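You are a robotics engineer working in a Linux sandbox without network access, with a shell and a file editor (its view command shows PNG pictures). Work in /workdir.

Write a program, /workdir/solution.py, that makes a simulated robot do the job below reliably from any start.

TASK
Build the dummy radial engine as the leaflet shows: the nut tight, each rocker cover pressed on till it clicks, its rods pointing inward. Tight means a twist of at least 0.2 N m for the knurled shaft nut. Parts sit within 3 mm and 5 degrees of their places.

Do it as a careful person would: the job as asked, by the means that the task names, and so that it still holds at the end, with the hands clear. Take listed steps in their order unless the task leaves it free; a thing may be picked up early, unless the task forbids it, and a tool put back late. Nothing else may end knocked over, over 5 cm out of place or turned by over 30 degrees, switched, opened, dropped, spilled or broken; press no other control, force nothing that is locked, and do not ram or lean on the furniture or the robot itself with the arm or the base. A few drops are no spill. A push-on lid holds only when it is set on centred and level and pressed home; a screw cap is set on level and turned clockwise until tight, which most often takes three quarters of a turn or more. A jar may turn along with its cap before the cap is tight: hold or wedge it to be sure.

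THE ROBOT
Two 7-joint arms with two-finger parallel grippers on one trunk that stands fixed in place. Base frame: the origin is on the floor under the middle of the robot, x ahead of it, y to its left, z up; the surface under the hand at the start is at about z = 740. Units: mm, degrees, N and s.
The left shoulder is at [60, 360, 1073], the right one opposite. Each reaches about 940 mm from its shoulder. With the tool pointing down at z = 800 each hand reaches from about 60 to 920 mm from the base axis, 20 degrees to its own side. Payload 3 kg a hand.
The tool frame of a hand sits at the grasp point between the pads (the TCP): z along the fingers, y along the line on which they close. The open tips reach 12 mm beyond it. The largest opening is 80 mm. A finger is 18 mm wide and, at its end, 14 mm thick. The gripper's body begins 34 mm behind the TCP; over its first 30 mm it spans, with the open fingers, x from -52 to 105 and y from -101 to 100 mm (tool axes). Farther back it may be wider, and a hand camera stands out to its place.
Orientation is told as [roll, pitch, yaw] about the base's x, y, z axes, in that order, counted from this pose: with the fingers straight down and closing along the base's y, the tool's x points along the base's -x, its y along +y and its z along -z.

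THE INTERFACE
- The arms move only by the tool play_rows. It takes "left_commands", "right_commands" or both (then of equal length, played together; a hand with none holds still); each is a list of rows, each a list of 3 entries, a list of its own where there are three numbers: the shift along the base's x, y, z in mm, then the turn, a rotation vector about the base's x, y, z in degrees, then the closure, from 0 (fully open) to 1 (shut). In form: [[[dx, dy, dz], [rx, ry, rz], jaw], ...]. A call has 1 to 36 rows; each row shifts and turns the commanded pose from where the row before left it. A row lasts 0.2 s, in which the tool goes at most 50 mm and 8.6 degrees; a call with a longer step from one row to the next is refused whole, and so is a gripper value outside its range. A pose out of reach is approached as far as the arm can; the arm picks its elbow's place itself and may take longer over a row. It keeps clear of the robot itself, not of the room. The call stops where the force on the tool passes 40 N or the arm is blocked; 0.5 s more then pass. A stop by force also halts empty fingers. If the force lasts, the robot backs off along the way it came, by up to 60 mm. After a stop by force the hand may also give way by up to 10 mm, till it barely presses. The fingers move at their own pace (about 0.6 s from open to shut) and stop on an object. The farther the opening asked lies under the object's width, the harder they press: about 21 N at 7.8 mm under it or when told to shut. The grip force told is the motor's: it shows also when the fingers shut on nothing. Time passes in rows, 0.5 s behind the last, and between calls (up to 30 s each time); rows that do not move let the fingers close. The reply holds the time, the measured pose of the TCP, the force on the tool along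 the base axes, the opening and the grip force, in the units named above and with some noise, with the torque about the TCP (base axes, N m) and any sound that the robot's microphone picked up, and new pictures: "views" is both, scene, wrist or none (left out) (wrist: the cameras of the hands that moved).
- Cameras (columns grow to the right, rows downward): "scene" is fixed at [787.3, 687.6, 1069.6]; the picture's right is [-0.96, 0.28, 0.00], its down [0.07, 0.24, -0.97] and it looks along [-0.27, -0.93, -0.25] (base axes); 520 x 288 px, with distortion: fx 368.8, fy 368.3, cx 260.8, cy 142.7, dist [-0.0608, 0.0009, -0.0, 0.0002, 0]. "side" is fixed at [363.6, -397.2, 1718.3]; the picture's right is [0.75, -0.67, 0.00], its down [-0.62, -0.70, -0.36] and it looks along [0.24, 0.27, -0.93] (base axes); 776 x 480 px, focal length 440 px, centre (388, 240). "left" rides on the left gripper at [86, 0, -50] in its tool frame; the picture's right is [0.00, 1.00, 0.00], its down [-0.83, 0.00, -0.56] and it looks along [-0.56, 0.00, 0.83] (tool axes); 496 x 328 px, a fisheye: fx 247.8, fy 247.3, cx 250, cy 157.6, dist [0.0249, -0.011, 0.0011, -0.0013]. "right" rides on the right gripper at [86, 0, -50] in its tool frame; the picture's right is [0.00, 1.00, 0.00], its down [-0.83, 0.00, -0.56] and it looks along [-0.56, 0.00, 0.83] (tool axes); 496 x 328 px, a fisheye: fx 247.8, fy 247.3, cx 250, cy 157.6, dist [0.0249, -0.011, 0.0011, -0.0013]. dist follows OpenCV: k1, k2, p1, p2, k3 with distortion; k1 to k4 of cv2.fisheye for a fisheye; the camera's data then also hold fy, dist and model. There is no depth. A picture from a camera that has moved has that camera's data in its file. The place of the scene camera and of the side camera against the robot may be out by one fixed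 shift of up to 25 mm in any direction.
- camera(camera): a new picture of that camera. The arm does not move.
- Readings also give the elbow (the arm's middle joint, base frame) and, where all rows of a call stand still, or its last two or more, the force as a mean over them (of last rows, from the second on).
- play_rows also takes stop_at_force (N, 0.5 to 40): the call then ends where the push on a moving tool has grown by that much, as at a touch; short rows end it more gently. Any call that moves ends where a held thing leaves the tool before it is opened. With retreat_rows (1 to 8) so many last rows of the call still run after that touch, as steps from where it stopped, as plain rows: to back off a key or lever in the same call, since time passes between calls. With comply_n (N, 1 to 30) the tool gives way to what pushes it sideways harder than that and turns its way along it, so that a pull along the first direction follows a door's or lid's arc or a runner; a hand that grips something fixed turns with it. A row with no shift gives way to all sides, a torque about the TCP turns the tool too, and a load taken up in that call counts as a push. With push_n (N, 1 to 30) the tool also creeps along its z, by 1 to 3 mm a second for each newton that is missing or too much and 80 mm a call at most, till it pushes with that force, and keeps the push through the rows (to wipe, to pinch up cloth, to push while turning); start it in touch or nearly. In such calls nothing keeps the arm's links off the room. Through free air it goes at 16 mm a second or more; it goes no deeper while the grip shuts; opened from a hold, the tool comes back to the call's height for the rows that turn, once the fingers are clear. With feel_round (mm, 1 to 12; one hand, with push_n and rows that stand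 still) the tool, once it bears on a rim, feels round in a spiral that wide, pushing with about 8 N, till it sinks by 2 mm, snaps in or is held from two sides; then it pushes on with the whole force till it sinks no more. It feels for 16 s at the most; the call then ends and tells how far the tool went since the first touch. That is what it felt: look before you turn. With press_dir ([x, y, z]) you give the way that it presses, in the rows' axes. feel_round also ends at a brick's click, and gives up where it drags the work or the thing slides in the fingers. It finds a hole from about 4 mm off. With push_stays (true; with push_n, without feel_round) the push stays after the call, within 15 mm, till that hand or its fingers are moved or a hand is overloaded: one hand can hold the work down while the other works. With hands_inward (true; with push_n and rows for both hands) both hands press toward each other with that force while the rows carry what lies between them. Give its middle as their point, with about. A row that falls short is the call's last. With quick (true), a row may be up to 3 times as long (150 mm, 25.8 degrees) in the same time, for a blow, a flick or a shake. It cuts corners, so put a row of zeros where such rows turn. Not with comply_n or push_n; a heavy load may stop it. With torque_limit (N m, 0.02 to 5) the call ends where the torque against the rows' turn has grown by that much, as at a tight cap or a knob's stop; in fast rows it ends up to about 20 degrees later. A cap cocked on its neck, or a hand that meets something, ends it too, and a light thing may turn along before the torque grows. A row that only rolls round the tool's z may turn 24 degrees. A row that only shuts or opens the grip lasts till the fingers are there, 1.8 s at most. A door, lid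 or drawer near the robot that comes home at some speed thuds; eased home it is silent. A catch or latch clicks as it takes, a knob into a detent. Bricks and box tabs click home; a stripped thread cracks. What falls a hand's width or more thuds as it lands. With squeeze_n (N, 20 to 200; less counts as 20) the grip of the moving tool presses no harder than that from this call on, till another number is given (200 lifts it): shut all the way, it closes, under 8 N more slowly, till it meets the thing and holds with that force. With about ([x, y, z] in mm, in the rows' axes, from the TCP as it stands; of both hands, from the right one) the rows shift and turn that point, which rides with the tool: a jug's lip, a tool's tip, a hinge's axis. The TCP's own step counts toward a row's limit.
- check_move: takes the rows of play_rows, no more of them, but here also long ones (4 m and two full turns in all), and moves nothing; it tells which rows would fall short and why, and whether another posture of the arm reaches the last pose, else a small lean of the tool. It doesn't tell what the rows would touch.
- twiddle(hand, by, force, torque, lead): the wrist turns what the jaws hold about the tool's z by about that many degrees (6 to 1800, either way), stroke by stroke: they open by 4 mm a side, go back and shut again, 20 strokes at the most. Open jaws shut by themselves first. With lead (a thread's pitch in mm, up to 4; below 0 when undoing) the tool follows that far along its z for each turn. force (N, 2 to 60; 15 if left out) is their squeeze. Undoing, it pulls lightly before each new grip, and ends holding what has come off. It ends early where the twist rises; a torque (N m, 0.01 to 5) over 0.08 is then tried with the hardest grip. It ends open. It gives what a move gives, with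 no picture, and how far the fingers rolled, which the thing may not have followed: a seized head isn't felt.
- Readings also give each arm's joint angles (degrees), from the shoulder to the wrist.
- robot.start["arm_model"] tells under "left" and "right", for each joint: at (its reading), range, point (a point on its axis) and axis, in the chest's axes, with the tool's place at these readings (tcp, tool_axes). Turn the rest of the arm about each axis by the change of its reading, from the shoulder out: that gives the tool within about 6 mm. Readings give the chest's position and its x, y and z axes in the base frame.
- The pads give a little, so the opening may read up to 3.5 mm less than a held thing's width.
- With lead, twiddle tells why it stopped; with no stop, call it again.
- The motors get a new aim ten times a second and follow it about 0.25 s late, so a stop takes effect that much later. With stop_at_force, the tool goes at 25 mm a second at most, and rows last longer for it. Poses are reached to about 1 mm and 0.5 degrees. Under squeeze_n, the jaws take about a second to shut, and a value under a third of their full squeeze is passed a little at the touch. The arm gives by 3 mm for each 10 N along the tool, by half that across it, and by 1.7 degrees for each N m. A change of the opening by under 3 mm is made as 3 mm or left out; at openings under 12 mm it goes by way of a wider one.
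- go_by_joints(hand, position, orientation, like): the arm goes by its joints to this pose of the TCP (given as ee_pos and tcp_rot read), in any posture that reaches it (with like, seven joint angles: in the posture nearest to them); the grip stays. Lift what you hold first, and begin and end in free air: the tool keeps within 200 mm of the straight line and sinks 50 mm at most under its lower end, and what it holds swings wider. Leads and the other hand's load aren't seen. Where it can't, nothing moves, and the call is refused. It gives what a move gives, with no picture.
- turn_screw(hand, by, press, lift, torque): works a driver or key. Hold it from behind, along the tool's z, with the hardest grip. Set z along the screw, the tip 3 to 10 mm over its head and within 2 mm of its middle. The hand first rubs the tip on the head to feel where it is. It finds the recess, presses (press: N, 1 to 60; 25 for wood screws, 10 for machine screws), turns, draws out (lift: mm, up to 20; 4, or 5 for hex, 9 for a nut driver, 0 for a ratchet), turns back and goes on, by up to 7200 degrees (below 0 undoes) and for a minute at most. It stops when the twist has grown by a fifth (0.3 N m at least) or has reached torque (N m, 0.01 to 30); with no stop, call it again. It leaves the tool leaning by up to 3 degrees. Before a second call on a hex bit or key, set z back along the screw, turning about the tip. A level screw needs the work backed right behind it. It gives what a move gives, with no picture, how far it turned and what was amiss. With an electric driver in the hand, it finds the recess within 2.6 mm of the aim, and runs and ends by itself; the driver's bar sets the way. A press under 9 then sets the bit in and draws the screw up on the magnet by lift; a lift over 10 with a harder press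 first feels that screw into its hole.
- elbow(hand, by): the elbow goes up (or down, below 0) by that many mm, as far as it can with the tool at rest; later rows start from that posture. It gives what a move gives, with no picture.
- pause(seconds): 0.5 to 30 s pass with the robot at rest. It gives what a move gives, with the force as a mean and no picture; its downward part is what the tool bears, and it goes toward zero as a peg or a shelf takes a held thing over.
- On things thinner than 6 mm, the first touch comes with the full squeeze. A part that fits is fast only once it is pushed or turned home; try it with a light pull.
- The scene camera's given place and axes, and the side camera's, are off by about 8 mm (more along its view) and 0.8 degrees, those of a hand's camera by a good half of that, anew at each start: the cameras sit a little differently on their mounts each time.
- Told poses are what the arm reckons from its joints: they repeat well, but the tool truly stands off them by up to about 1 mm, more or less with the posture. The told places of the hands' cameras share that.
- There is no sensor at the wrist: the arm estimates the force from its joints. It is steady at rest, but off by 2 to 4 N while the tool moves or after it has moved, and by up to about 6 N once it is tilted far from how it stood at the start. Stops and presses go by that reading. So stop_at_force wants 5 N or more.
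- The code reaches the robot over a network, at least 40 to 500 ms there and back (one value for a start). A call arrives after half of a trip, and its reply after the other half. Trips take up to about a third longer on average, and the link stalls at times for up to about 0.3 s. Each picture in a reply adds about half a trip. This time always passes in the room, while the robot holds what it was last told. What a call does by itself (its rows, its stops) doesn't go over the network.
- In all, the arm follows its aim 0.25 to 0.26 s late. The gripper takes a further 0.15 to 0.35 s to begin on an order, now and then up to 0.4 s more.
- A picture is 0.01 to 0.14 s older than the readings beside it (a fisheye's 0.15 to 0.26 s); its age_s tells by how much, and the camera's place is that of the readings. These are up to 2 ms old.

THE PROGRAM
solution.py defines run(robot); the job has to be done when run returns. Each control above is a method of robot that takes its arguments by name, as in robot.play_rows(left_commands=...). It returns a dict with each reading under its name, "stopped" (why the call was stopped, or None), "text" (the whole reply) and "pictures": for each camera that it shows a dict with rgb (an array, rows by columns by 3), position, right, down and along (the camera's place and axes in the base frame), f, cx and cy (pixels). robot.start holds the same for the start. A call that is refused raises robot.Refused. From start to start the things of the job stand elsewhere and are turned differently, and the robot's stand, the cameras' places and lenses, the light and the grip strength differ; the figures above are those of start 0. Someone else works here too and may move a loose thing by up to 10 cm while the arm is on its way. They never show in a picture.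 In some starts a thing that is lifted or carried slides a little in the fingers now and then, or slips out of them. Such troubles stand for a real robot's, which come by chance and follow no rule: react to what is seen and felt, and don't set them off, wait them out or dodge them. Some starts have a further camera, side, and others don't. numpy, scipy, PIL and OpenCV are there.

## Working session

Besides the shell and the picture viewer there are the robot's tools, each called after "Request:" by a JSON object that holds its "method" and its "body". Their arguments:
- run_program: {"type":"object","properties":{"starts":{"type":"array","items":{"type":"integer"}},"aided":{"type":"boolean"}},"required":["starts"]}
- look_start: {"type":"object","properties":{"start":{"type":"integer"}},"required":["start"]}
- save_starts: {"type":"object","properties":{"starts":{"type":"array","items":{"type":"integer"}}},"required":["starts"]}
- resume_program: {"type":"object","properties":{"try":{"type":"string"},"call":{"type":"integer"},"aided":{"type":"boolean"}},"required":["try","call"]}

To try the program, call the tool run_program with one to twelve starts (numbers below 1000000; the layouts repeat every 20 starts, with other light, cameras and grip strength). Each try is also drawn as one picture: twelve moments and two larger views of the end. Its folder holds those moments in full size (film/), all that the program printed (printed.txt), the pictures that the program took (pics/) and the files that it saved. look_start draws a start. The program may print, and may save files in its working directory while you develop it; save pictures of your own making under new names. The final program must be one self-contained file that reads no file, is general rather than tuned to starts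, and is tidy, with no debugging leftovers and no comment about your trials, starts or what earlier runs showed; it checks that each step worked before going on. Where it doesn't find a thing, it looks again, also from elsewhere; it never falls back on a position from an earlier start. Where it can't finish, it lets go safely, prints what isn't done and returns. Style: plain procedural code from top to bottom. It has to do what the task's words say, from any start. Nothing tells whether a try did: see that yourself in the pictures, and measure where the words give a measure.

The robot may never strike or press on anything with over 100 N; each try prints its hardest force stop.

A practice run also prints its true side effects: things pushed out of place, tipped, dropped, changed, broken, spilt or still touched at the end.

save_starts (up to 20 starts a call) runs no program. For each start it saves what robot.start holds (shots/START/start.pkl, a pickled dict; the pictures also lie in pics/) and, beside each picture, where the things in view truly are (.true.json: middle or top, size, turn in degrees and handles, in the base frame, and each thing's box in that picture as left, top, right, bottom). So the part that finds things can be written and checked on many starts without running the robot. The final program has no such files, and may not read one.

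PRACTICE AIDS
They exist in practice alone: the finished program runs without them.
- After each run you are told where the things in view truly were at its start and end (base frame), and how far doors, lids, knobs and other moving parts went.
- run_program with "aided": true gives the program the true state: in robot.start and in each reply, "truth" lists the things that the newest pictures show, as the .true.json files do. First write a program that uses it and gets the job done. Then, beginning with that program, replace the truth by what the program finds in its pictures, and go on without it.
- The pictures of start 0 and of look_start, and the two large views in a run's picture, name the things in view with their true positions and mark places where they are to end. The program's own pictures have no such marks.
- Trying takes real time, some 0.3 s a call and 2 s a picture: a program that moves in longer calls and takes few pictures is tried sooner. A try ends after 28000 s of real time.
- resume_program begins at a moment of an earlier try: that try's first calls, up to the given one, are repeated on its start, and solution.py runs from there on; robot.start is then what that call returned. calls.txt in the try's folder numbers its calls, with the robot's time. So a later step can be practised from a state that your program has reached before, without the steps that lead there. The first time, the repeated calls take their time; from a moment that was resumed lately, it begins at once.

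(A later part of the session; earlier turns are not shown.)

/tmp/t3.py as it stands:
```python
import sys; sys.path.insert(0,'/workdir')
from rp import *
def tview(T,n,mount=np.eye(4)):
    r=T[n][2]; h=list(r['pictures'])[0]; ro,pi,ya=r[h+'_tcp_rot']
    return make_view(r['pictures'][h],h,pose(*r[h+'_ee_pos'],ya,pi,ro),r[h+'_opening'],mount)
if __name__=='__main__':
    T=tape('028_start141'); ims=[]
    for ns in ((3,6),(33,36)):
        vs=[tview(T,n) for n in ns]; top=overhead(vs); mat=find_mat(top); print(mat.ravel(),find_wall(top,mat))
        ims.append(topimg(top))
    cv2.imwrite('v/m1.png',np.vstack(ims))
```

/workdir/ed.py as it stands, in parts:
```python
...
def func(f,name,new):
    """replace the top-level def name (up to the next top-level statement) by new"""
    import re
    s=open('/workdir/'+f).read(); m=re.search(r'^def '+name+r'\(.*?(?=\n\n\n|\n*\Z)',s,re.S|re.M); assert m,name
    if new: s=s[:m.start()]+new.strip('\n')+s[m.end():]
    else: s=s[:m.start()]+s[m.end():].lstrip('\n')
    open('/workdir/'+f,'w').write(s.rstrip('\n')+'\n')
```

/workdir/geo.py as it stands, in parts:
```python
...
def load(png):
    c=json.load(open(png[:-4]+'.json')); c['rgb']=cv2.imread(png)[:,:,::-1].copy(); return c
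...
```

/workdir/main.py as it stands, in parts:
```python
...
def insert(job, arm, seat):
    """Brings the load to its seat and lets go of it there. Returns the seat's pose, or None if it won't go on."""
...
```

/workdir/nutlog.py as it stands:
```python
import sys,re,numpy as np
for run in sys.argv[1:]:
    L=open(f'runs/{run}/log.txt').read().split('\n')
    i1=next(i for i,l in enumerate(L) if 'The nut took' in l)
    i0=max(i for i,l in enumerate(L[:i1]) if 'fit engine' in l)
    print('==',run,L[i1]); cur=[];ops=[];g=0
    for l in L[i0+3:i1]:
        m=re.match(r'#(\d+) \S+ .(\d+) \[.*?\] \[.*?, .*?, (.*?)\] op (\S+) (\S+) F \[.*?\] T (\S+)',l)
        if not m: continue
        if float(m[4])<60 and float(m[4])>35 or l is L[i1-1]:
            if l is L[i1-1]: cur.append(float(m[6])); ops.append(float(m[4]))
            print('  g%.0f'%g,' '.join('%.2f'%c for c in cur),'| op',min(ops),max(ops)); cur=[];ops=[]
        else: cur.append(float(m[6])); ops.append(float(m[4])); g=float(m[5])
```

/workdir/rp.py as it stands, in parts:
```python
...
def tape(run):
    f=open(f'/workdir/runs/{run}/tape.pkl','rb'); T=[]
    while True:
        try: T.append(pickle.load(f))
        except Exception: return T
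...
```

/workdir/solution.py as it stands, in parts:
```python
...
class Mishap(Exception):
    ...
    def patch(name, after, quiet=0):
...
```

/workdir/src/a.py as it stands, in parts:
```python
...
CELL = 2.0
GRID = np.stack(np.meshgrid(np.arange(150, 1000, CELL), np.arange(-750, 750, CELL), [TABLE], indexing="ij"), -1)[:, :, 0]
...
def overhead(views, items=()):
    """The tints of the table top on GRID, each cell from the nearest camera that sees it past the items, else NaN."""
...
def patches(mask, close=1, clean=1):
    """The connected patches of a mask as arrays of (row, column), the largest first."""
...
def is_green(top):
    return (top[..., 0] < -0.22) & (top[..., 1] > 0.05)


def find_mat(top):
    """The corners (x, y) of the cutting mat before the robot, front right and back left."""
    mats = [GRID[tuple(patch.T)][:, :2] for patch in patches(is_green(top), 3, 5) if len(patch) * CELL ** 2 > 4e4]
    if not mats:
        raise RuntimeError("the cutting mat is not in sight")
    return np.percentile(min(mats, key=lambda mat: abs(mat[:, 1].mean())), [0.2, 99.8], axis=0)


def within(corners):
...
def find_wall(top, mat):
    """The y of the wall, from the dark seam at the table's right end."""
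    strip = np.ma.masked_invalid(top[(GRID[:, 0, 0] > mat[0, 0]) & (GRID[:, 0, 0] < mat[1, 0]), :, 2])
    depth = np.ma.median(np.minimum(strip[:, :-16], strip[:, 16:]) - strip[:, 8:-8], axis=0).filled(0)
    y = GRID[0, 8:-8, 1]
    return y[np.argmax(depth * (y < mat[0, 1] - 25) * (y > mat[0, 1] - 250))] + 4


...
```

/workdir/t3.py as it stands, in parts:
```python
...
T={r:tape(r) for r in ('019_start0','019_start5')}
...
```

View /workdir/v/m1.png

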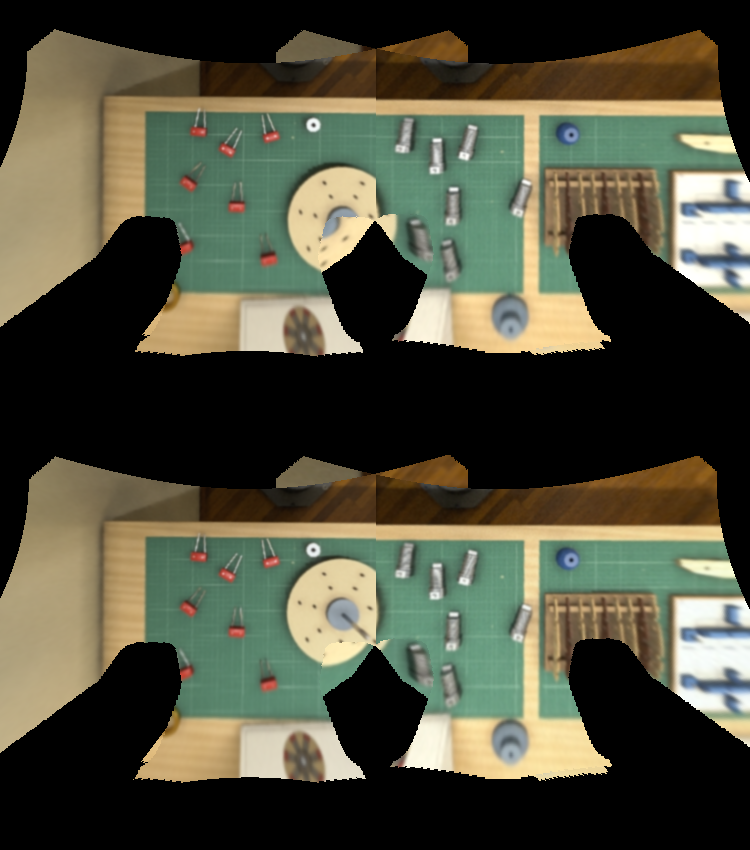

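```bash
cd /workdir && export OMP_NUM_THREADS=1 OPENBLAS_NUM_THREADS=1; python3 - <<'EOF'
from ed import *
func('src/a.py','find_mat','''def find_mat(top):
    """The corners (x, y) of the cutting mat, front right and back left; a green patch far left is the neighbour's."""
    pieces = [GRID[tuple(patch.T)][:, :2] for patch in patches(is_green(top), 3, 5) if len(patch) * CELL ** 2 > 1e4]
    pieces = [piece for piece in pieces if piece[:, 1].min() < 200]
    if not pieces:
        raise RuntimeError("the cutting mat is not in sight")
    return np.percentile(np.vstack(pieces), [0.2, 99.8], axis=0)
''')
EOF
python3 /tmp/t3.py; python3 nutlog.py 028_start139 028_start140 028_start144 028_start142 028_start131| cut -c1-220; cat > /tmp/t4.py <<'EOF'
import sys; sys.path.insert(0,'/workdir'); sys.path.insert(0,'/tmp')
from t3 import *
for d in sorted(glob.glob('/workdir/runs/02[2-8]_start*/tape.pkl')):
    f=open(d,'rb'); T=[]
    try:
        for _ in range(28): T.append(pickle.load(f))
    except Exception: pass
    ns=[n for n in range(1,len(T)) if T[n][2].get('pictures')]
    if len(ns)<10: continue
    vs=[tview(T,n) for n in ns[:10]]; out=[]
    for v in (vs[:2],vs):
        top=overhead(v); mat=find_mat(top); out+=[mat.ravel(),find_wall(top,mat)]
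    print(d.split('/')[-2],*out)
EOF
python3 /tmp/t4.py
```

```text
[ 378. -456.  732.  292.] -544.0
[ 376. -456.  732.  292.] -544.0
== 028_start139 SAY The nut took a twist of 0.20 N m.
  g0 0.07 0.11 0.12 0.12 0.01 -0.04 0.00 -0.01 0.04 0.03 -0.01 | op 80.1 80.1
  g19 -0.02 0.19 0.21 0.08 0.16 0.01 | op 26.5 26.5
  g19 0.08 0.12 0.10 0.14 0.27 0.28 | op 26.5 26.5
  g25 0.12 0.19 0.23 0.27 0.26 0.24 0.22 0.22 0.21 0.22 0.16 0.18 0.12 0.19 0.16 0.07 0.15 0.12 0.11 0.06 0.13 | op 25.8 25.8
  g24 0.22 0.18 0.20 0.18 0.04 0.05 0.11 0.11 0.05 0.07 0.12 0.17 0.20 0.17 0.23 0.24 0.24 0.11 0.04 0.04 0.07 | op 26.2 26.4
  g19 0.11 0.19 0.10 0.06 0.07 0.13 | op 26.5 26.5
  g19 0.11 0.05 0.08 0.00 0.22 0.26 | op 25.8 25.8
  g19 0.00 -0.06 0.05 0.12 0.05 0.04 | op 26.4 26.4
  g20 0.16 0.22 0.17 0.22 0.06 -0.01 | op 26.4 26.5
  g18 0.03 0.08 0.09 0.04 0.06 0.18 | op 25.7 25.7
  g18 0.06 0.06 0.11 0.22 0.18 0.13 | op 25.8 25.8
  g18 0.06 0.13 0.12 0.04 0.06 0.03 | op 26.4 26.4
  g18 -0.02 -0.01 0.13 0.20 0.14 0.13 | op 25.8 26.4
  g24 0.04 0.18 0.07 0.02 0.13 0.03 0.06 0.14 0.21 0.25 0.25 0.26 0.22 0.25 0.26 0.29 0.26 0.27 0.22 0.21 0.17 | op 25.7 26.4
  g24 0.03 0.18 0.21 0.10 0.22 0.15 0.17 0.11 -0.01 -0.06 -0.01 0.12 0.20 0.08 0.05 0.08 0.12 0.09 0.15 0.03 0.01 | op 25.7 26.4
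  g24 -0.03 0.12 0.16 0.13 0.11 -0.02 0.01 -0.01 -0.07 -0.09 0.02 0.09 0.20 0.22 0.13 0.06 0.01 -0.05 -0.01 0.00 -0.02 | op 25.7 26.4
  g23 0.05 0.31 0.23 0.30 0.29 0.33 0.24 0.10 0.11 0.11 0.14 0.17 0.21 0.40 0.30 0.22 0.17 0.10 0.10 0.10 0.05 | op 25.7 26.4
  g24 0.26 0.35 0.25 0.18 0.18 0.17 0.09 -0.05 0.03 0.03 0.04 -0.02 0.08 0.18 0.25 0.39 0.28 0.24 0.21 0.15 0.10 | op 25.7 26.4
== 028_start140 SAY The nut took a twist of 0.29 N m.
  g0 -0.13 -0.15 -0.06 -0.10 -0.15 -0.18 -0.13 -0.17 -0.17 -0.15 0.00 | op 79.6 79.6
  g19 -0.03 0.03 -0.02 -0.14 0.06 -0.04 | op 26.0 26.2
  g38 -0.19 -0.34 -0.29 -0.32 -0.25 -0.24 -0.26 -0.20 -0.18 -0.20 -0.05 -0.03 0.09 0.01 -0.06 -0.03 -0.01 -0.03 0.03 0.09 0.13 | op 25.8 25.8
  g38 -0.11 -0.10 -0.10 -0.01 0.04 0.00 -0.10 -0.07 -0.15 -0.13 -0.08 -0.09 -0.19 -0.11 0.01 -0.05 -0.12 -0.13 -0.03 -0.04 -0.12 | op 26.2 26.2
  g19 -0.03 0.04 -0.06 -0.17 -0.11 -0.06 | op 25.8 25.8
  g19 0.12 0.10 0.02 -0.07 -0.08 -0.09 | op 26.4 26.4
  g18 -0.03 -0.01 -0.08 0.04 -0.15 -0.06 | op 26.4 26.4
  g19 -0.10 -0.11 -0.15 -0.10 -0.01 -0.11 | op 25.8 25.8
  g19 0.11 0.21 0.09 0.16 -0.20 -0.07 | op 26.4 26.4
  g38 -0.15 -0.09 -0.15 -0.02 -0.13 -0.07 0.10 0.11 0.14 0.20 0.21 0.22 0.15 0.12 0.20 0.19 0.21 0.12 0.04 0.05 0.04 | op 26.0 26.0
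== 028_start144 SAY The nut took a twist of 0.29 N m.
  g0 -0.03 -0.11 -0.02 -0.09 0.13 0.07 -0.09 0.03 0.11 0.10 0.16 | op 80.1 80.1
  g20 0.00 0.35 0.16 0.20 0.16 -0.06 | op 25.8 25.8
  g25 0.16 0.18 0.17 0.14 0.20 0.08 -0.02 0.09 0.05 0.13 0.17 0.10 0.07 0.12 0.08 0.04 0.04 0.13 0.11 0.17 0.17 | op 26.5 26.5
  g19 0.27 0.14 0.16 0.30 0.20 0.18 | op 26.4 26.4
  g25 0.10 0.09 0.18 0.09 0.07 0.14 0.29 0.31 0.30 0.10 0.10 0.15 0.10 0.14 -0.03 -0.06 0.04 -0.05 -0.04 -0.08 -0.10 | op 25.7 25.8
  g25 0.06 0.07 0.15 0.13 0.24 0.22 0.29 0.29 0.19 0.19 0.20 0.10 0.08 0.03 0.11 0.17 0.17 0.14 0.10 0.09 0.05 | op 26.4 26.4
  g20 -0.06 -0.03 -0.06 0.05 0.10 -0.01 | op 26.4 26.4
  g20 -0.03 0.07 0.30 0.24 0.32 0.10 | op 25.8 25.8
  g25 0.10 0.09 0.14 0.15 0.07 0.11 0.25 0.12 0.10 0.12 0.20 0.17 0.06 0.09 0.15 0.12 0.03 0.00 0.15 0.13 0.18 | op 26.4 26.4
  g20 -0.17 -0.07 0.32 0.17 0.23 0.15 | op 26.4 26.4
  g20 -0.02 0.14 0.14 0.10 0.19 0.22 | op 25.8 25.8
  g20 0.21 0.04 -0.01 0.03 0.09 -0.01 | op 26.4 26.4
  g20 0.02 0.17 0.06 0.12 0.14 0.20 | op 26.4 26.4
  g20 -0.06 -0.03 -0.08 0.14 0.04 0.14 | op 25.7 25.7
  g17 0.18 0.13 0.22 0.29 0.17 0.29 | op 25.8 26.4
  g25 0.03 0.11 0.24 0.09 0.07 0.29 0.47 0.38 0.29 0.27 0.39 0.36 0.44 0.38 0.20 0.19 0.14 0.17 0.20 0.22 0.11 | op 25.7 26.4
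== 028_start142 SAY The nut took a twist of 0.33 N m.
  g0 -0.08 -0.07 -0.10 -0.07 -0.13 -0.10 -0.13 -0.01 -0.02 -0.05 -0.04 | op 80.0 80.0
  g19 -0.12 -0.03 -0.05 -0.04 -0.02 -0.01 | op 26.2 26.2
  g18 -0.02 -0.06 0.01 -0.07 -0.02 -0.15 | op 25.8 25.8
  g19 -0.08 -0.03 -0.09 -0.15 -0.12 -0.11 | op 26.4 26.4
  g19 -0.05 -0.07 -0.12 -0.09 -0.01 0.04 | op 26.4 26.4
  g19 -0.12 -0.04 -0.06 -0.06 -0.12 -0.02 | op 25.8 25.8
  g19 -0.09 -0.11 -0.03 -0.10 -0.10 -0.12 | op 26.3 26.4
  g19 -0.14 -0.09 -0.02 -0.04 -0.09 -0.04 | op 26.4 26.4
  g18 -0.11 -0.10 -0.01 -0.08 -0.09 -0.10 | op 25.8 25.8
  g19 0.02 -0.09 0.00 -0.11 0.00 0.03 | op 26.4 26.4
  g18 -0.06 -0.05 0.05 -0.02 0.01 0.14 | op 25.8 26.4
  g32 -0.04 0.12 0.22 0.08 0.10 0.12 0.31 0.17 0.27 0.27 0.27 0.14 0.14 0.20 0.14 0.03 0.11 -0.04 0.03 0.07 0.02 | op 25.4 26.2
  g32 -0.17 -0.07 0.08 -0.01 0.00 -0.16 0.18 0.14 0.19 0.27 0.22 0.07 0.29 0.24 0.13 0.12 0.07 0.06 0.02 -0.09 -0.03 | op 25.6 26.2
== 028_start131 SAY The nut took a twist of 0.42 N m.
  g0 0.13 0.16 0.23 0.15 0.16 0.12 0.23 0.18 0.11 0.19 0.18 | op 79.4 79.4
  g23 -0.02 0.06 0.06 0.11 0.02 0.08 | op 26.2 26.2
  g18 0.13 0.20 0.24 0.17 0.14 0.26 | op 25.9 25.9
  g23 0.01 -0.02 0.07 -0.10 -0.06 -0.08 | op 26.2 26.2
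  g23 0.04 0.03 0.20 0.30 0.17 0.02 | op 26.2 26.2
  g19 0.04 0.08 0.19 0.17 0.15 0.07 | op 25.9 25.9
  g23 0.07 0.00 0.06 0.16 0.17 0.13 | op 26.2 26.2
  g23 0.13 0.10 0.10 0.11 0.16 0.17 | op 26.2 26.2
  g19 0.12 0.11 0.05 -0.10 -0.04 -0.02 | op 25.9 25.9
  g23 0.26 0.25 0.21 0.21 0.11 0.15 | op 26.2 26.2
  g21 0.25 0.29 0.31 0.00 0.21 0.25 | op 25.6 26.2
  g38 0.03 0.14 0.19 0.25 0.31 0.28 0.44 0.47 0.47 0.50 0.54 0.56 | op 25.6 25.6
  g38 0.03 0.25 0.22 0.16 0.25 0.06 0.10 0.24 0.37 0.39 0.53 0.52 0.49 0.41 0.38 0.44 0.45 0.52 0.48 0.41 0.50 | op 25.6 26.2
022_start0 [ 380. -500.  728.  246.] -590.0 [ 382. -504.  736.  246.] -590.0
022_start22 [ 426. -460.  780.  292.] -552.0 [ 422. -460.  788.  292.] -550.0
022_start23 [ 374. -504.  726.  246.] -590.0 [ 374. -508.  732.  246.] -592.0
022_start45 [ 330. -452.  686.  294.] -542.0 [ 330. -452.  686.  296.] -538.0
023_start101 [ 376. -454.  732.  296.] -542.0 [ 376. -456.  730.  296.] -540.0
023_start104 [ 330. -458.  682.  292.] -546.0 [ 330. -458.  686.  292.] -544.0
023_start111 [ 270. -494.  630.  246.] -580.0 [ 268. -500.  636.  248.] -582.0
023_start116 [ 280. -552.  630.  186.] -640.0 [ 280. -554.  636.  188.] -640.0
025_start120 [ 384. -514.  744.  246.] -606.0 [ 382. -516.  740.  246.] -604.0
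025_start121 [ 380. -456.  738.  296.] -544.0 [ 380. -458.  736.  298.] -544.0
025_start122 [ 422. -448.  770.  292.] -536.0 [ 420. -452.  780.  294.] -534.0
025_start136 [ 276. -546.  632.  196.] -632.0 [ 276. -552.  636.  200.] -634.0
026_start123 [ 378. -506.  736.  246.] -594.0 [ 376. -508.  734.  248.] -592.0
026_start125 [ 328. -448.  676.  292.] -534.0 [ 328. -450.  682.  292.] -534.0
026_start126 [ 332. -456.  682.  290.] -544.0 [ 332. -458.  686.  290.] -542.0
026_start127 [ 332. -506.  692.  244.] -596.0 [ 332. -506.  690.  248.] -594.0
026_start128 [ 430. -456.  782.  296.] -546.0 [ 426. -458.  784.  298.] -544.0
026_start129 [ 328. -504.  678.  246.] -592.0 [ 326. -504.  684.  246.] -590.0
026_start130 [ 430. -458.  788.  296.] -550.0 [ 430. -460.  786.  298.] -548.0
026_start132 [ 282. -502.  632.  244.] -590.0 [ 280. -506.  638.  244.] -590.0
027_start124 [ 334. -460.  690.  294.] -552.0 [ 334. -462.  690.  296.] -550.0
027_start131 [ 276. -502.  638.  250.] -592.0 [ 276. -504.  638.  252.] -590.0
027_start133 [ 276. -456.  636.  298.] -544.0 [ 276. -458.  634.  300.] -544.0
027_start134 [ 278. -502.  634.  250.] -590.0 [ 278. -506.  634.  252.] -592.0
027_start135 [ 280. -454.  646.  302.] -540.0 [ 280. -456.  640.  304.] -540.0
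027_start137 [ 326. -456.  678.  288.] -544.0 [ 326. -456.  686.  292.] -542.0
027_start138 [ 326. -452.  680.  298.] -544.0 [ 326. -454.  686.  298.] -542.0
027_start139 [ 334. -460.  688.  294.] -550.0 [ 332. -460.  686.  294.] -548.0
028_start131 [ 276. -502.  638.  250.] -592.0 [ 276. -504.  638.  252.] -590.0
028_start135 [ 280. -454.  646.  302.] -540.0 [ 280. -456.  640.  304.] -540.0
028_start139 [ 334. -460.  688.  294.] -550.0 [ 332. -460.  686.  294.] -548.0
028_start140 [ 378. -506.  734.  244.] -596.0 [ 376. -506.  734.  246.] -596.0
028_start141 [ 378. -456.  732.  292.] -544.0 [ 376. -458.  734.  294.] -544.0
028_start142 [ 430. -450.  780.  300.] -540.0 [ 428. -454.  790.  300.] -540.0
028_start143 [ 382. -506.  734.  242.] -596.0 [ 382. -506.  740.  244.] -592.0
028_start144 [ 330. -460.  696.  294.] -546.0 [ 330. -462.  690.  296.] -546.0
```

```bash
cd /workdir && export OMP_NUM_THREADS=1 OPENBLAS_NUM_THREADS=1; sed -i 's/piece\[:, 1\].min() < 200/piece[:, 1].min() < 150/' src/a.py; cat > nutall.py <<'EOF'
import sys,re,glob,numpy as np,pickle
def strokes(run):
    L=open(f'{run}/log.txt').read().split('\n')
    i1=next((i for i,l in enumerate(L) if 'The nut took' in l),None)
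    if i1 is None: return None
    i0=max(i for i,l in enumerate(L[:i1]) if 'fit engine' in l)
    S=[]; cur=[]
    for l in L[i0+3:i1]:
        m=re.match(r'#(\d+) (\S+) .(\d+) \[(.*?)\] \[.*?, .*?, (.*?)\] op (\S+) (\S+) F \[(.*?)\] T (\S+)',l)
        if not m: continue
        if 35<float(m[6])<60:
            S.append(cur); cur=[]
        else: cur.append((float(m[2]),float(m[5]),float(m[6]),float(m[7]),float(m[9]),float(m[4].split(',')[2]),float(m[8].split(',')[2])))
    S.append(cur)
    return [np.array(s) for s in S]
if __name__=='__main__':
    for run in sorted(glob.glob('runs/02[2-9]_start*')+glob.glob('runs/03*_start*')):
        try: S=strokes(run)
        except Exception as x: continue
        if not S: continue
        base=np.concatenate([s[:,4] for s in S[1:8] if len(s)]).mean()
        out=''
        for s in S[1:]:
            if len(s)<2: continue
            step=abs((s[1,1]-s[0,1]+180)%360-180) if len(s)<3 else np.median(np.abs((np.diff(s[:,1])+180)%360-180))
            out+=('L' if step>5 else 's')+('*' if np.ptp(s[1:,2])>0.35 else '+' if np.ptp(s[1:,2])>0.25 else '')+('(%.2f)'%(np.convolve(s[:,4],np.ones(3)/3,'valid').max()-base) if step<5 or np.ptp(s[1:,2])>0.25 else '')+' '
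        print(run[5:],'g%.0f'%S[-1][:,3].mean(),'sd%.2f'%np.concatenate([s[:,4] for s in S[1:8]]).std(),out)
EOF
python3 nutall.py
```

```text
025_start120 g44 sd0.08 L L L L L L L L L L s+(0.42) s*(0.41) 
025_start121 g39 sd0.08 L L L L L L+(0.02) L L L L*(0.12) s*(0.38) s*(0.37) 
025_start122 g22 sd0.08 L L L L L L L L L L*(0.30) s*(0.25) s*(0.29) 
025_start136 g38 sd0.06 L L L L L L L L L L*(0.30) s*(0.34) s*(0.42) 
026_start123 g27 sd0.08 L L L L L L L L L L*(0.12) s*(0.41) s*(0.32) 
026_start125 g25 sd0.06 L L L L L L L L L L*(0.14) s*(0.30) s*(0.21) s*(0.25) 
026_start126 g25 sd0.06 L L L L L L L L L L*(0.24) s*(0.29) s*(0.25) 
026_start127 g41 sd0.07 L L L L L L L L L L*(0.21) s(0.43) s*(0.43) 
026_start128 g22 sd0.07 L L L L L L L L L L*(0.23) s*(0.29) s*(0.25) 
026_start129 g45 sd0.05 L L L L L L L L L L s(0.62) s(0.47) 
026_start130 g36 sd0.06 L L L L L L L L L L*(0.26) s*(0.33) s*(0.29) 
026_start132 g31 sd0.06 L L L L L L L L L L*(0.15) s*(0.27) s*(0.30) 
027_start124 g37 sd0.10 L L L L L L L L L L*(0.35) s+(0.46) s+(0.43) 
027_start131 g38 sd0.06 L L L L L L L L L L+(0.23) L*(0.31) s+(0.49) s+(0.47) 
027_start133 g45 sd0.08 L L L L L L L L L L+(0.34) s(0.43) s(0.46) 
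027_start134 g21 sd0.06 L L L L L L L L L L*(0.08) s*(0.29) s*(0.21) 
027_start137 g40 sd0.08 L L L L L L L L L L*(0.32) s*(0.37) s*(0.36) 
027_start138 g39 sd0.05 L L L L L L L L L L*(0.24) s*(0.35) s*(0.40) 
028_start131 g38 sd0.09 L L L L L L L L L L*(0.19) s(0.44) s*(0.42) 
028_start135 g34 sd0.06 L L L L L L L L L L*(0.26) s(0.40) s+(0.44) 
028_start139 g24 sd0.08 L L s(0.12) s(0.10) L L L L L L L L*(0.02) s*(0.14) s*(0.05) s*(0.05) s*(0.17) s*(0.17) 
028_start140 g38 sd0.10 L s(0.16) s(0.09) L L L L L s(0.29) 
028_start142 g32 sd0.05 L L L L L L L L L L*(0.11) s*(0.34) s*(0.29) 
028_start143 g41 sd0.05 L L L L L L*(0.06) s(0.05) L L L L*(0.20) s(0.39) s+(0.39) 
028_start144 g25 sd0.10 L s(0.05) L s(0.18) s(0.15) L L s(0.04) L L L L L L*(0.13) s*(0.28) 
```

```bash
cd /workdir && export OMP_NUM_THREADS=1 OPENBLAS_NUM_THREADS=1; cat > /tmp/t5.py <<'EOF'
import sys; sys.path.insert(0,'/workdir')
from nutall import *
np.set_printoptions(linewidth=220,suppress=True,precision=2)
rows=[]
for run in sorted(glob.glob('runs/02[5-9]_start*')):
    S=strokes(run)
    if not S: continue
    L=open(run+'/log.txt').read().split('\n'); i=next(i for i,l in enumerate(L) if 'The nut took' in l)
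    seat=next(l for l in L[i:] if 'SEATED shaft' in l)
    out=''
    base=np.concatenate([s[:,4] for s in S[1:9]]).mean()
    for s in S[1:]:
        o=s[1:,2]; rise=(o-np.minimum.accumulate(o)).max()
        step=np.median(np.abs((np.diff(s[:,1])+180)%360-180))
        out+=('L' if step>5 else 's')+'%.0f '%(10*rise)
        if step<5 and rise>0.3 and len(s)>15: rows.append((s[:,3].mean(),s[:,2],s[:,4]-base,run))
    print(run[5:],'g%.0f'%S[-1][:,3].mean(),out,seat[19:45],'z %.1f'%(S[-1][-1,5]-S[1][0,5]))
for lo,hi in ((20,23),(23,28),(28,35),(35,50)):
    acc=[]
    for g,o,t,run in rows:
        if lo<=g<hi:
            up=[k for k in range(2,len(o)) if o[k]-o[:k].min()>0.25 and o[k-1]-o[:k].min()<=0.25]
            if up:
                k=up[0]; pad=np.r_[np.full(20,np.nan),t,np.full(20,np.nan)]; acc.append(pad[20+k-6:20+k+10])
    print(lo,hi,len(acc),np.nanmean(acc,0))
for g,o,t,run in rows:
    if g<25: print(run[5:],o)
EOF
python3 /tmp/t5.py
```

```text
025_start120 g44 L0 L0 L2 L0 L0 L0 L0 L0 L0 L0 s3 s0   [ 0.25  0.31 -0.07 -0.18  z 0.7
025_start121 g39 L0 L0 L0 L0 L0 L0 L0 L0 L0 L0 s5 s5   [ 0.08 -0.39  0.12  0.18  z 0.5
025_start122 g22 L0 L0 L0 L0 L0 L0 L0 L0 L0 L8 s4 s4   [ 0.13  0.01 -0.05 -0.22  z 0.5
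025_start136 g38 L0 L0 L0 L0 L0 L0 L0 L0 L0 L5 s5 s4   [-0.09  0.35  0.07 -0.28  z 1.1
026_start123 g27 L0 L0 L0 L0 L0 L0 L0 L0 L0 L7 s4 s7   [0.2  0.19 0.14 0.26 0.21 z 0.2
026_start125 g25 L0 L0 L0 L0 L0 L0 L0 L0 L0 L3 s6 s6 s6   [-0.35 -0.25  0.18  0.02  z 1.3
026_start126 g25 L0 L0 L0 L0 L0 L0 L0 L0 L0 L7 s7 s7   [-0.11  0.11  0.16 -0.27  z 0.6
026_start127 g41 L0 L0 L0 L0 L0 L0 L0 L0 L0 L0 s0 s2   [-0.52  0.56  0.11 -0.37  z 0.4
026_start128 g22 L0 L0 L0 L0 L0 L0 L0 L0 L0 L6 s6 s6   [-0.1   0.36 -0.07 -0.33  z 1.0
026_start129 g45 L0 L0 L0 L0 L0 L0 L0 L0 L0 L2 s2 s2   [-0.16 -0.32  0.14 -0.07  z 0.0
026_start130 g36 L0 L0 L0 L0 L0 L0 L0 L0 L0 L1 s5 s5   [-0.05 -0.31  0.17  0.05  z 0.4
026_start132 g31 L0 L0 L0 L0 L0 L0 L0 L0 L0 L5 s6 s6   [-0.31 -0.02  0.02 -0.24  z 0.4
027_start124 g37 L0 L0 L0 L0 L0 L0 L0 L0 L0 L7 s3 s3   [-0.3  -0.04 -0.04  0.32  z 0.7
027_start131 g38 L0 L0 L0 L0 L0 L0 L0 L0 L0 L0 L3 s3 s3   [-0.17 -0.24  0.1  -0.12  z 0.0
027_start133 g45 L0 L0 L0 L0 L0 L0 L0 L0 L0 L0 s1 s0   [ 0.2  -0.43  0.02  0.23  z 0.6
027_start134 g21 L0 L0 L0 L0 L0 L0 L0 L0 L0 L5 s7 s5   [ 0.11  0.3  -0.22 -0.33  z 1.2
027_start137 g40 L0 L0 L0 L0 L0 L0 L0 L0 L0 L5 s5 s8   [ 0.25  0.39 -0.01  0.25  z 0.6
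027_start138 g39 L0 L0 L0 L0 L0 L0 L0 L0 L0 L5 s5 s5   [-0.14  0.16 -0.   -0.02  z 0.2
028_start131 g38 L0 L0 L0 L0 L0 L0 L0 L0 L0 L3 s0 s6   [-0.39  0.08  0.43 -0.21  z 0.6
028_start135 g34 L0 L0 L0 L0 L0 L0 L0 L0 L0 L7 s1 s3   [-0.12  0.37  0.39 -0.25  z 0.6
028_start139 g24 L0 L0 s0 s0 L0 L0 L0 L0 L0 L0 L0 L6 s7 s7 s7 s7 s7   [-0.01 -0.01  0.26 -0.07  z 0.6
028_start140 g38 L0 s0 s0 L0 L0 L0 L0 L0 s0   [ 1.54  0.23  1.47  0.09  z 0.7
028_start142 g32 L0 L0 L0 L0 L0 L0 L0 L0 L0 L4 s8 s6   [-0.17 -0.03  0.01 -0.28  z 0.3
028_start143 g41 L0 L0 L0 L0 L0 L0 s0 L0 L0 L0 L7 s0 s0   [-0.14  0.48  0.27 -0.27  z 0.3
028_start144 g25 L0 s0 L0 s0 s0 L0 L0 s0 L0 L0 L0 L0 L0 L6 s7   [ 0.26 -0.29  0.19  0.36  z 0.7
20 23 6 [ 0.1   0.02  0.21  0.24  0.26  0.22  0.17  0.13  0.15  0.13  0.14  0.08  0.04  0.03 -0.   -0.01]
23 28 13 [-0.04  0.05  0.11  0.09  0.12  0.17  0.13  0.14  0.12  0.11  0.07  0.02  0.01 -0.02  0.01  0.03]
28 35 4 [-0.    0.15  0.18  0.29  0.3   0.29  0.22  0.28  0.21  0.13  0.16  0.1   0.05  0.06 -0.01  0.03]
35 50 9 [0.02 0.06 0.18 0.25 0.33 0.34 0.33 0.3  0.32 0.3  0.28 0.24 0.22 0.15 0.13 0.09]
025_start122 [26.1 26.1 26.1 26.1 26.1 26.1 26.1 25.7 25.7 25.7 25.7 25.7 25.7 26.1 26.1 26.1 26.1 26.1 26.1 26.1 26.1]
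025_start122 [26.1 26.1 26.1 26.1 26.1 26.1 26.1 26.1 25.7 25.7 25.7 25.7 25.7 25.7 26.1 26.1 26.1 26.1 26.1 26.1 26.1]
026_start125 [25.7 25.7 25.7 25.7 25.7 25.9 26.  26.1 26.2 26.2 26.3 26.3 26.2 26.1 26.  25.9 25.7 25.7 25.7 25.7 25.7]
026_start125 [25.9 25.9 25.7 25.7 25.7 25.7 25.9 25.9 26.1 26.2 26.3 26.3 26.3 26.2 26.1 26.  25.9 25.7 25.7 25.7 25.7]
026_start125 [26.  25.9 25.7 25.7 25.7 25.7 25.7 25.9 26.  26.1 26.2 26.3 26.3 26.3 26.2 26.1 26.  25.9 25.7 25.7 25.7]
026_start126 [25.9 26.3 26.3 26.3 26.3 26.3 26.3 25.9 25.9 25.9 25.6 25.6 25.6 25.6 25.9 25.9 25.9 25.9 26.3 26.3 26.3]
026_start126 [25.9 25.9 25.9 26.3 26.3 26.3 26.3 26.3 25.9 25.9 25.9 25.6 25.6 25.6 25.6 25.9 25.9 25.9 25.9 26.3 26.3]
026_start128 [25.6 25.6 25.8 25.8 26.  26.2 26.2 26.2 26.2 26.2 26.2 26.2 26.  26.  25.8 25.6 25.6 25.6 25.8 26.  26. ]
026_start128 [25.6 25.6 25.6 25.6 25.8 26.  26.  26.2 26.2 26.2 26.2 26.2 26.2 26.  26.  25.8 25.6 25.6 25.6 25.8 25.8]
027_start134 [25.8 25.8 25.8 25.9 26.  26.2 26.3 26.3 26.5 26.5 26.3 26.3 26.2 26.  25.8 25.8 25.8 25.8 25.8 25.9 26. ]
027_start134 [25.8 25.8 25.8 25.8 25.8 26.  26.  26.3 26.3 26.3 26.3 26.3 26.3 26.2 26.  25.9 25.8 25.8 25.8 25.8 25.9]
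028_start139 [26.4 26.4 26.2 26.2 26.  25.8 25.7 25.7 25.7 25.7 25.7 25.7 25.7 25.8 26.  26.2 26.2 26.4 26.4 26.4 26.2]
028_start139 [26.2 26.2 26.4 26.4 26.4 26.2 26.2 26.  25.8 25.7 25.7 25.7 25.7 25.8 25.8 26.  26.2 26.2 26.4 26.4 26.4]
028_start139 [26.  26.2 26.2 26.4 26.4 26.4 26.2 26.2 26.  25.8 25.7 25.7 25.7 25.7 25.8 25.8 26.2 26.2 26.2 26.4 26.4]
028_start139 [25.8 26.  26.2 26.2 26.4 26.4 26.4 26.2 26.2 26.  25.8 25.7 25.7 25.7 25.7 25.8 25.8 26.2 26.2 26.2 26.4]
028_start139 [25.8 25.8 26.2 26.2 26.2 26.4 26.4 26.4 26.2 26.2 25.8 25.8 25.7 25.7 25.7 25.7 25.8 26.  26.2 26.2 26.4]
028_start144 [26.2 26.2 26.  25.8 25.7 25.7 25.7 25.7 25.7 25.7 25.8 26.  26.2 26.2 26.2 26.4 26.4 26.2 26.2 26.  25.8]
```

```bash
cd /workdir && grep -l twiddle runs/*/solution.py | head -20; for f in $(grep -l twiddle runs/*/calls.txt | head -12); do echo $f; grep -n twiddle $f | head -8 | cut -c1-220; done; ls; ls runs/028_start140
```

```text
runs/011_start19/solution.py
runs/012_start19/solution.py
runs/011_start19/calls.txt
194:194 358.5 s twiddle
195:195 387.6 s twiddle
196:196 416.3 s twiddle
197:197 445.4 s twiddle
runs/012_start19/calls.txt
194:194 358.5 s twiddle
195:195 387.6 s twiddle
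196:196 416.3 s twiddle
197:197 445.4 s twiddle
200:200 488.6 s twiddle
202:202 535.1 s twiddle
204:204 582.8 s twiddle
206:206 642.4 s twiddle
runs/013_start19/calls.txt
194:194 358.5 s twiddle
195:195 387.6 s twiddle
196:196 416.3 s twiddle
197:197 445.4 s twiddle
200:200 488.6 s twiddle
runs/014_start19/calls.txt
194:194 358.5 s twiddle
195:195 387.6 s twiddle
196:196 416.3 s twiddle
197:197 445.4 s twiddle
200:200 488.6 s twiddle
runs/016_start19/calls.txt
194:194 358.5 s twiddle
195:195 387.6 s twiddle
196:196 416.3 s twiddle
197:197 445.4 s twiddle
200:200 488.6 s twiddle
runs/017_start19/calls.txt
194:194 358.5 s twiddle
195:195 387.6 s twiddle
196:196 416.3 s twiddle
197:197 445.4 s twiddle
200:200 488.6 s twiddle
__pycache__
allfits.pkl
ba.py
cal19.pkl
cal4.pkl
cal6.pkl
coll.py
coll2.py
collect.txt
cylP.pkl
cylviews.pkl
dev.py
drops.py
ed.py
fallen.pkl
geo.py
inject.txt
jobs.pkl
lg.sh
lib.py
main.py
meas.py
mk.py
mont.py
nut.pkl
nutall.py
nutlog.py
off.py
ph.py
pics
rp.py
runs
shape.py
shots
shp.py
solution.py
src
src_019
src_021
src_022
src_023
src_027
start0
summ.py
t.py
t2.py
t3.py
t4.py
t5.py
t6.py
tf.py
tmp1.py
tmp2.py
tmp_cyl.py
tn.py
tn2.py
tplan.py
v
v.png
vis.py
wrap.txt
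calls.txt
film
film.png
log.txt
pics
printed.txt
solution.py
tape.pkl
```

```bash
cd /workdir; for r in 011 012 013 014 015 016 017; do for d in runs/${r}_start*; do echo == $d; grep -n -i "twiddle\|twist\|rolled\|stroke" $d/log.txt $d/printed.txt 2>/dev/null | cut -c1-420 | head -10; done; done
```

```text
== runs/011_start19
runs/011_start19/log.txt:10:r twiddle [557.2, -86.3, 840.8] [0.3, 1.9, -79.8] F [-0.49, -0.45, 0.96] op 40.8 0.1  358.5
runs/011_start19/log.txt:11:     T [0.04, 0.03, -0.05] ['stops so far: 1, the hardest at 40 N', 'fingers rolled: 360.0', 'strokes: 3']
runs/011_start19/log.txt:12:r twiddle [557.3, -86.6, 840.4] [0.8, 1.8, -79.8] F [0.85, -0.51, 1.24] op 40.8 0.1  387.6
runs/011_start19/log.txt:13:     T [-0.03, 0.17, 0.09] ['stops so far: 1, the hardest at 40 N', 'fingers rolled: 360.0', 'strokes: 3']
runs/011_start19/log.txt:14:r twiddle [557.5, -86.3, 839.4] [0.7, 1.8, -80.4] F [-0.45, 0.7, 0.09] op 40.8 0.0  416.3
runs/011_start19/log.txt:15:     T [-0.1, 0.06, 0.16] ['stops so far: 1, the hardest at 40 N', 'fingers rolled: 360.0', 'strokes: 3']
runs/011_start19/log.txt:16:r twiddle [557.4, -86.5, 839.2] [1.1, 2.2, -80.5] F [0.16, 0.08, -0.05] op 40.8 0.0  445.4
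runs/011_start19/log.txt:17:     T [-0.01, 0.09, 0.17] ['stops so far: 1, the hardest at 40 N', 'fingers rolled: 360.0', 'strokes: 3']
== runs/012_start19
runs/012_start19/log.txt:3:r twiddle [557.4, -86.8, 838.2] [1.2, 2.6, -81.2] F [1.79, 0.96, 0.04] op 40.8 0.1  488.6
runs/012_start19/log.txt:4:     T [-0.15, 0.26, 0.07] ['stops so far: 1, the hardest at 40 N', 'fingers rolled: 540.0', 'strokes: 4']
runs/012_start19/log.txt:7:r twiddle [557.3, -87.4, 840.9] [1.7, 2.7, -81.3] F [1.21, 0.23, 0.29] op 40.1 0.1  535.1
runs/012_start19/log.txt:8:     T [0.14, 0.26, 0.0] ['stops so far: 1, the hardest at 40 N', 'fingers rolled: 540.0', 'strokes: 4']
runs/012_start19/log.txt:11:r twiddle [558.4, -87.1, 842.0] [1.5, 2.6, -81.0] F [1.21, 0.44, -0.34] op 40.8 0.1  582.8
runs/012_start19/log.txt:12:     T [-0.29, 0.34, 0.13] ['stops so far: 1, the hardest at 40 N', 'fingers rolled: 540.0', 'strokes: 4']
runs/012_start19/log.txt:15:r twiddle [555.7, -89.4, 843.8] [1.1, -3.2, 55.4] F [3.19, 0.68, 1.95] op 40.1 0.0 the twist at the wrist rose to the torque asked for 642.4
runs/012_start19/log.txt:16:     T [-0.34, 0.42, -0.01] ['stops so far: 1, the hardest at 40 N', 'fingers rolled: 432.0', 'strokes: 5', 'stopped: the twist at the wrist rose to the torque asked for']
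== runs/013_start19
== runs/014_start19
== runs/015_start1
== runs/015_start10
== runs/015_start11
== runs/015_start12
== runs/015_start13
== runs/015_start14
== runs/015_start2
== runs/015_start3
== runs/015_start5
== runs/015_start7
== runs/015_start8
== runs/015_start9
== runs/016_start19
== runs/017_start19
```

```bash
cd /workdir && export OMP_NUM_THREADS=1 OPENBLAS_NUM_THREADS=1; cat > /tmp/t6.py <<'EOF'
import sys; sys.path.insert(0,'/workdir')
from nutall import *
np.set_printoptions(linewidth=220,suppress=True,precision=2)
rows=[]
for run in sorted(glob.glob('runs/02[5-9]_start*')+glob.glob('runs/03*_start*')):
    S=strokes(run)
    if not S: continue
    free=[s for s in S[1:] if (s[1:,2]-np.minimum.accumulate(s[1:,2])).max()<0.15][:9]
    base=np.concatenate([s[:,4] for s in free]).mean()
    for s in S[1:]:
        o=s[1:,2]; rise=(o-np.minimum.accumulate(o)).max()
        if len(s)>=20 and rise>0.35:
            th=-np.unwrap(s[:,1],period=360); th=th-th[0]
            ph=np.angle(((s[3:,2]-s[3:,2].mean())*np.exp(2j*np.pi*th[3:]/30)).sum())*30/2/np.pi
            rows+=[(s[:,3].mean(),(t-ph+15)%30-15,T-base,t) for t,T in zip(th,s[:,4])]
R=np.array(rows)
print('phase',np.arange(-15,15,2.)+1)
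for lo,hi in ((20,23),(23,28),(20,28),(28,35),(35,50)):
    m=(R[:,0]>=lo)&(R[:,0]<hi)&(R[:,3]>7)
    print(lo,hi,'N %.0f'%R[m,0].mean(),m.sum()//15,np.array([R[m&(R[:,1]>=a)&(R[:,1]<a+2),2].mean() for a in range(-15,15,2)]))
EOF
python3 /tmp/t6.py; ls -d runs/024*; head -c 3000 runs/024*/printed.txt
```

```text
phase [-14. -12. -10.  -8.  -6.  -4.  -2.   0.   2.   4.   6.   8.  10.  12.  14.]
20 23 N 22 6 [ 0.23  0.25  0.23  0.18  0.17  0.14  0.13  0.12  0.07  0.09  0.09  0.06 -0.04  0.04  0.14]
23 28 N 25 13 [ 0.18  0.2   0.19  0.14  0.11  0.11  0.11  0.07  0.03  0.01  0.01 -0.02 -0.04  0.    0.07]
20 28 N 24 20 [ 0.19  0.22  0.21  0.16  0.13  0.12  0.12  0.08  0.04  0.04  0.04  0.01 -0.04  0.02  0.1 ]
28 35 N 32 4 [0.22 0.32 0.32 0.24 0.24 0.23 0.15 0.17 0.12 0.03 0.08 0.   0.01 0.11 0.19]
35 50 N 39 10 [ 0.27  0.34  0.34  0.31  0.35  0.27  0.25  0.22  0.2   0.19  0.15  0.08 -0.    0.06  0.2 ]
runs/024_start101
```

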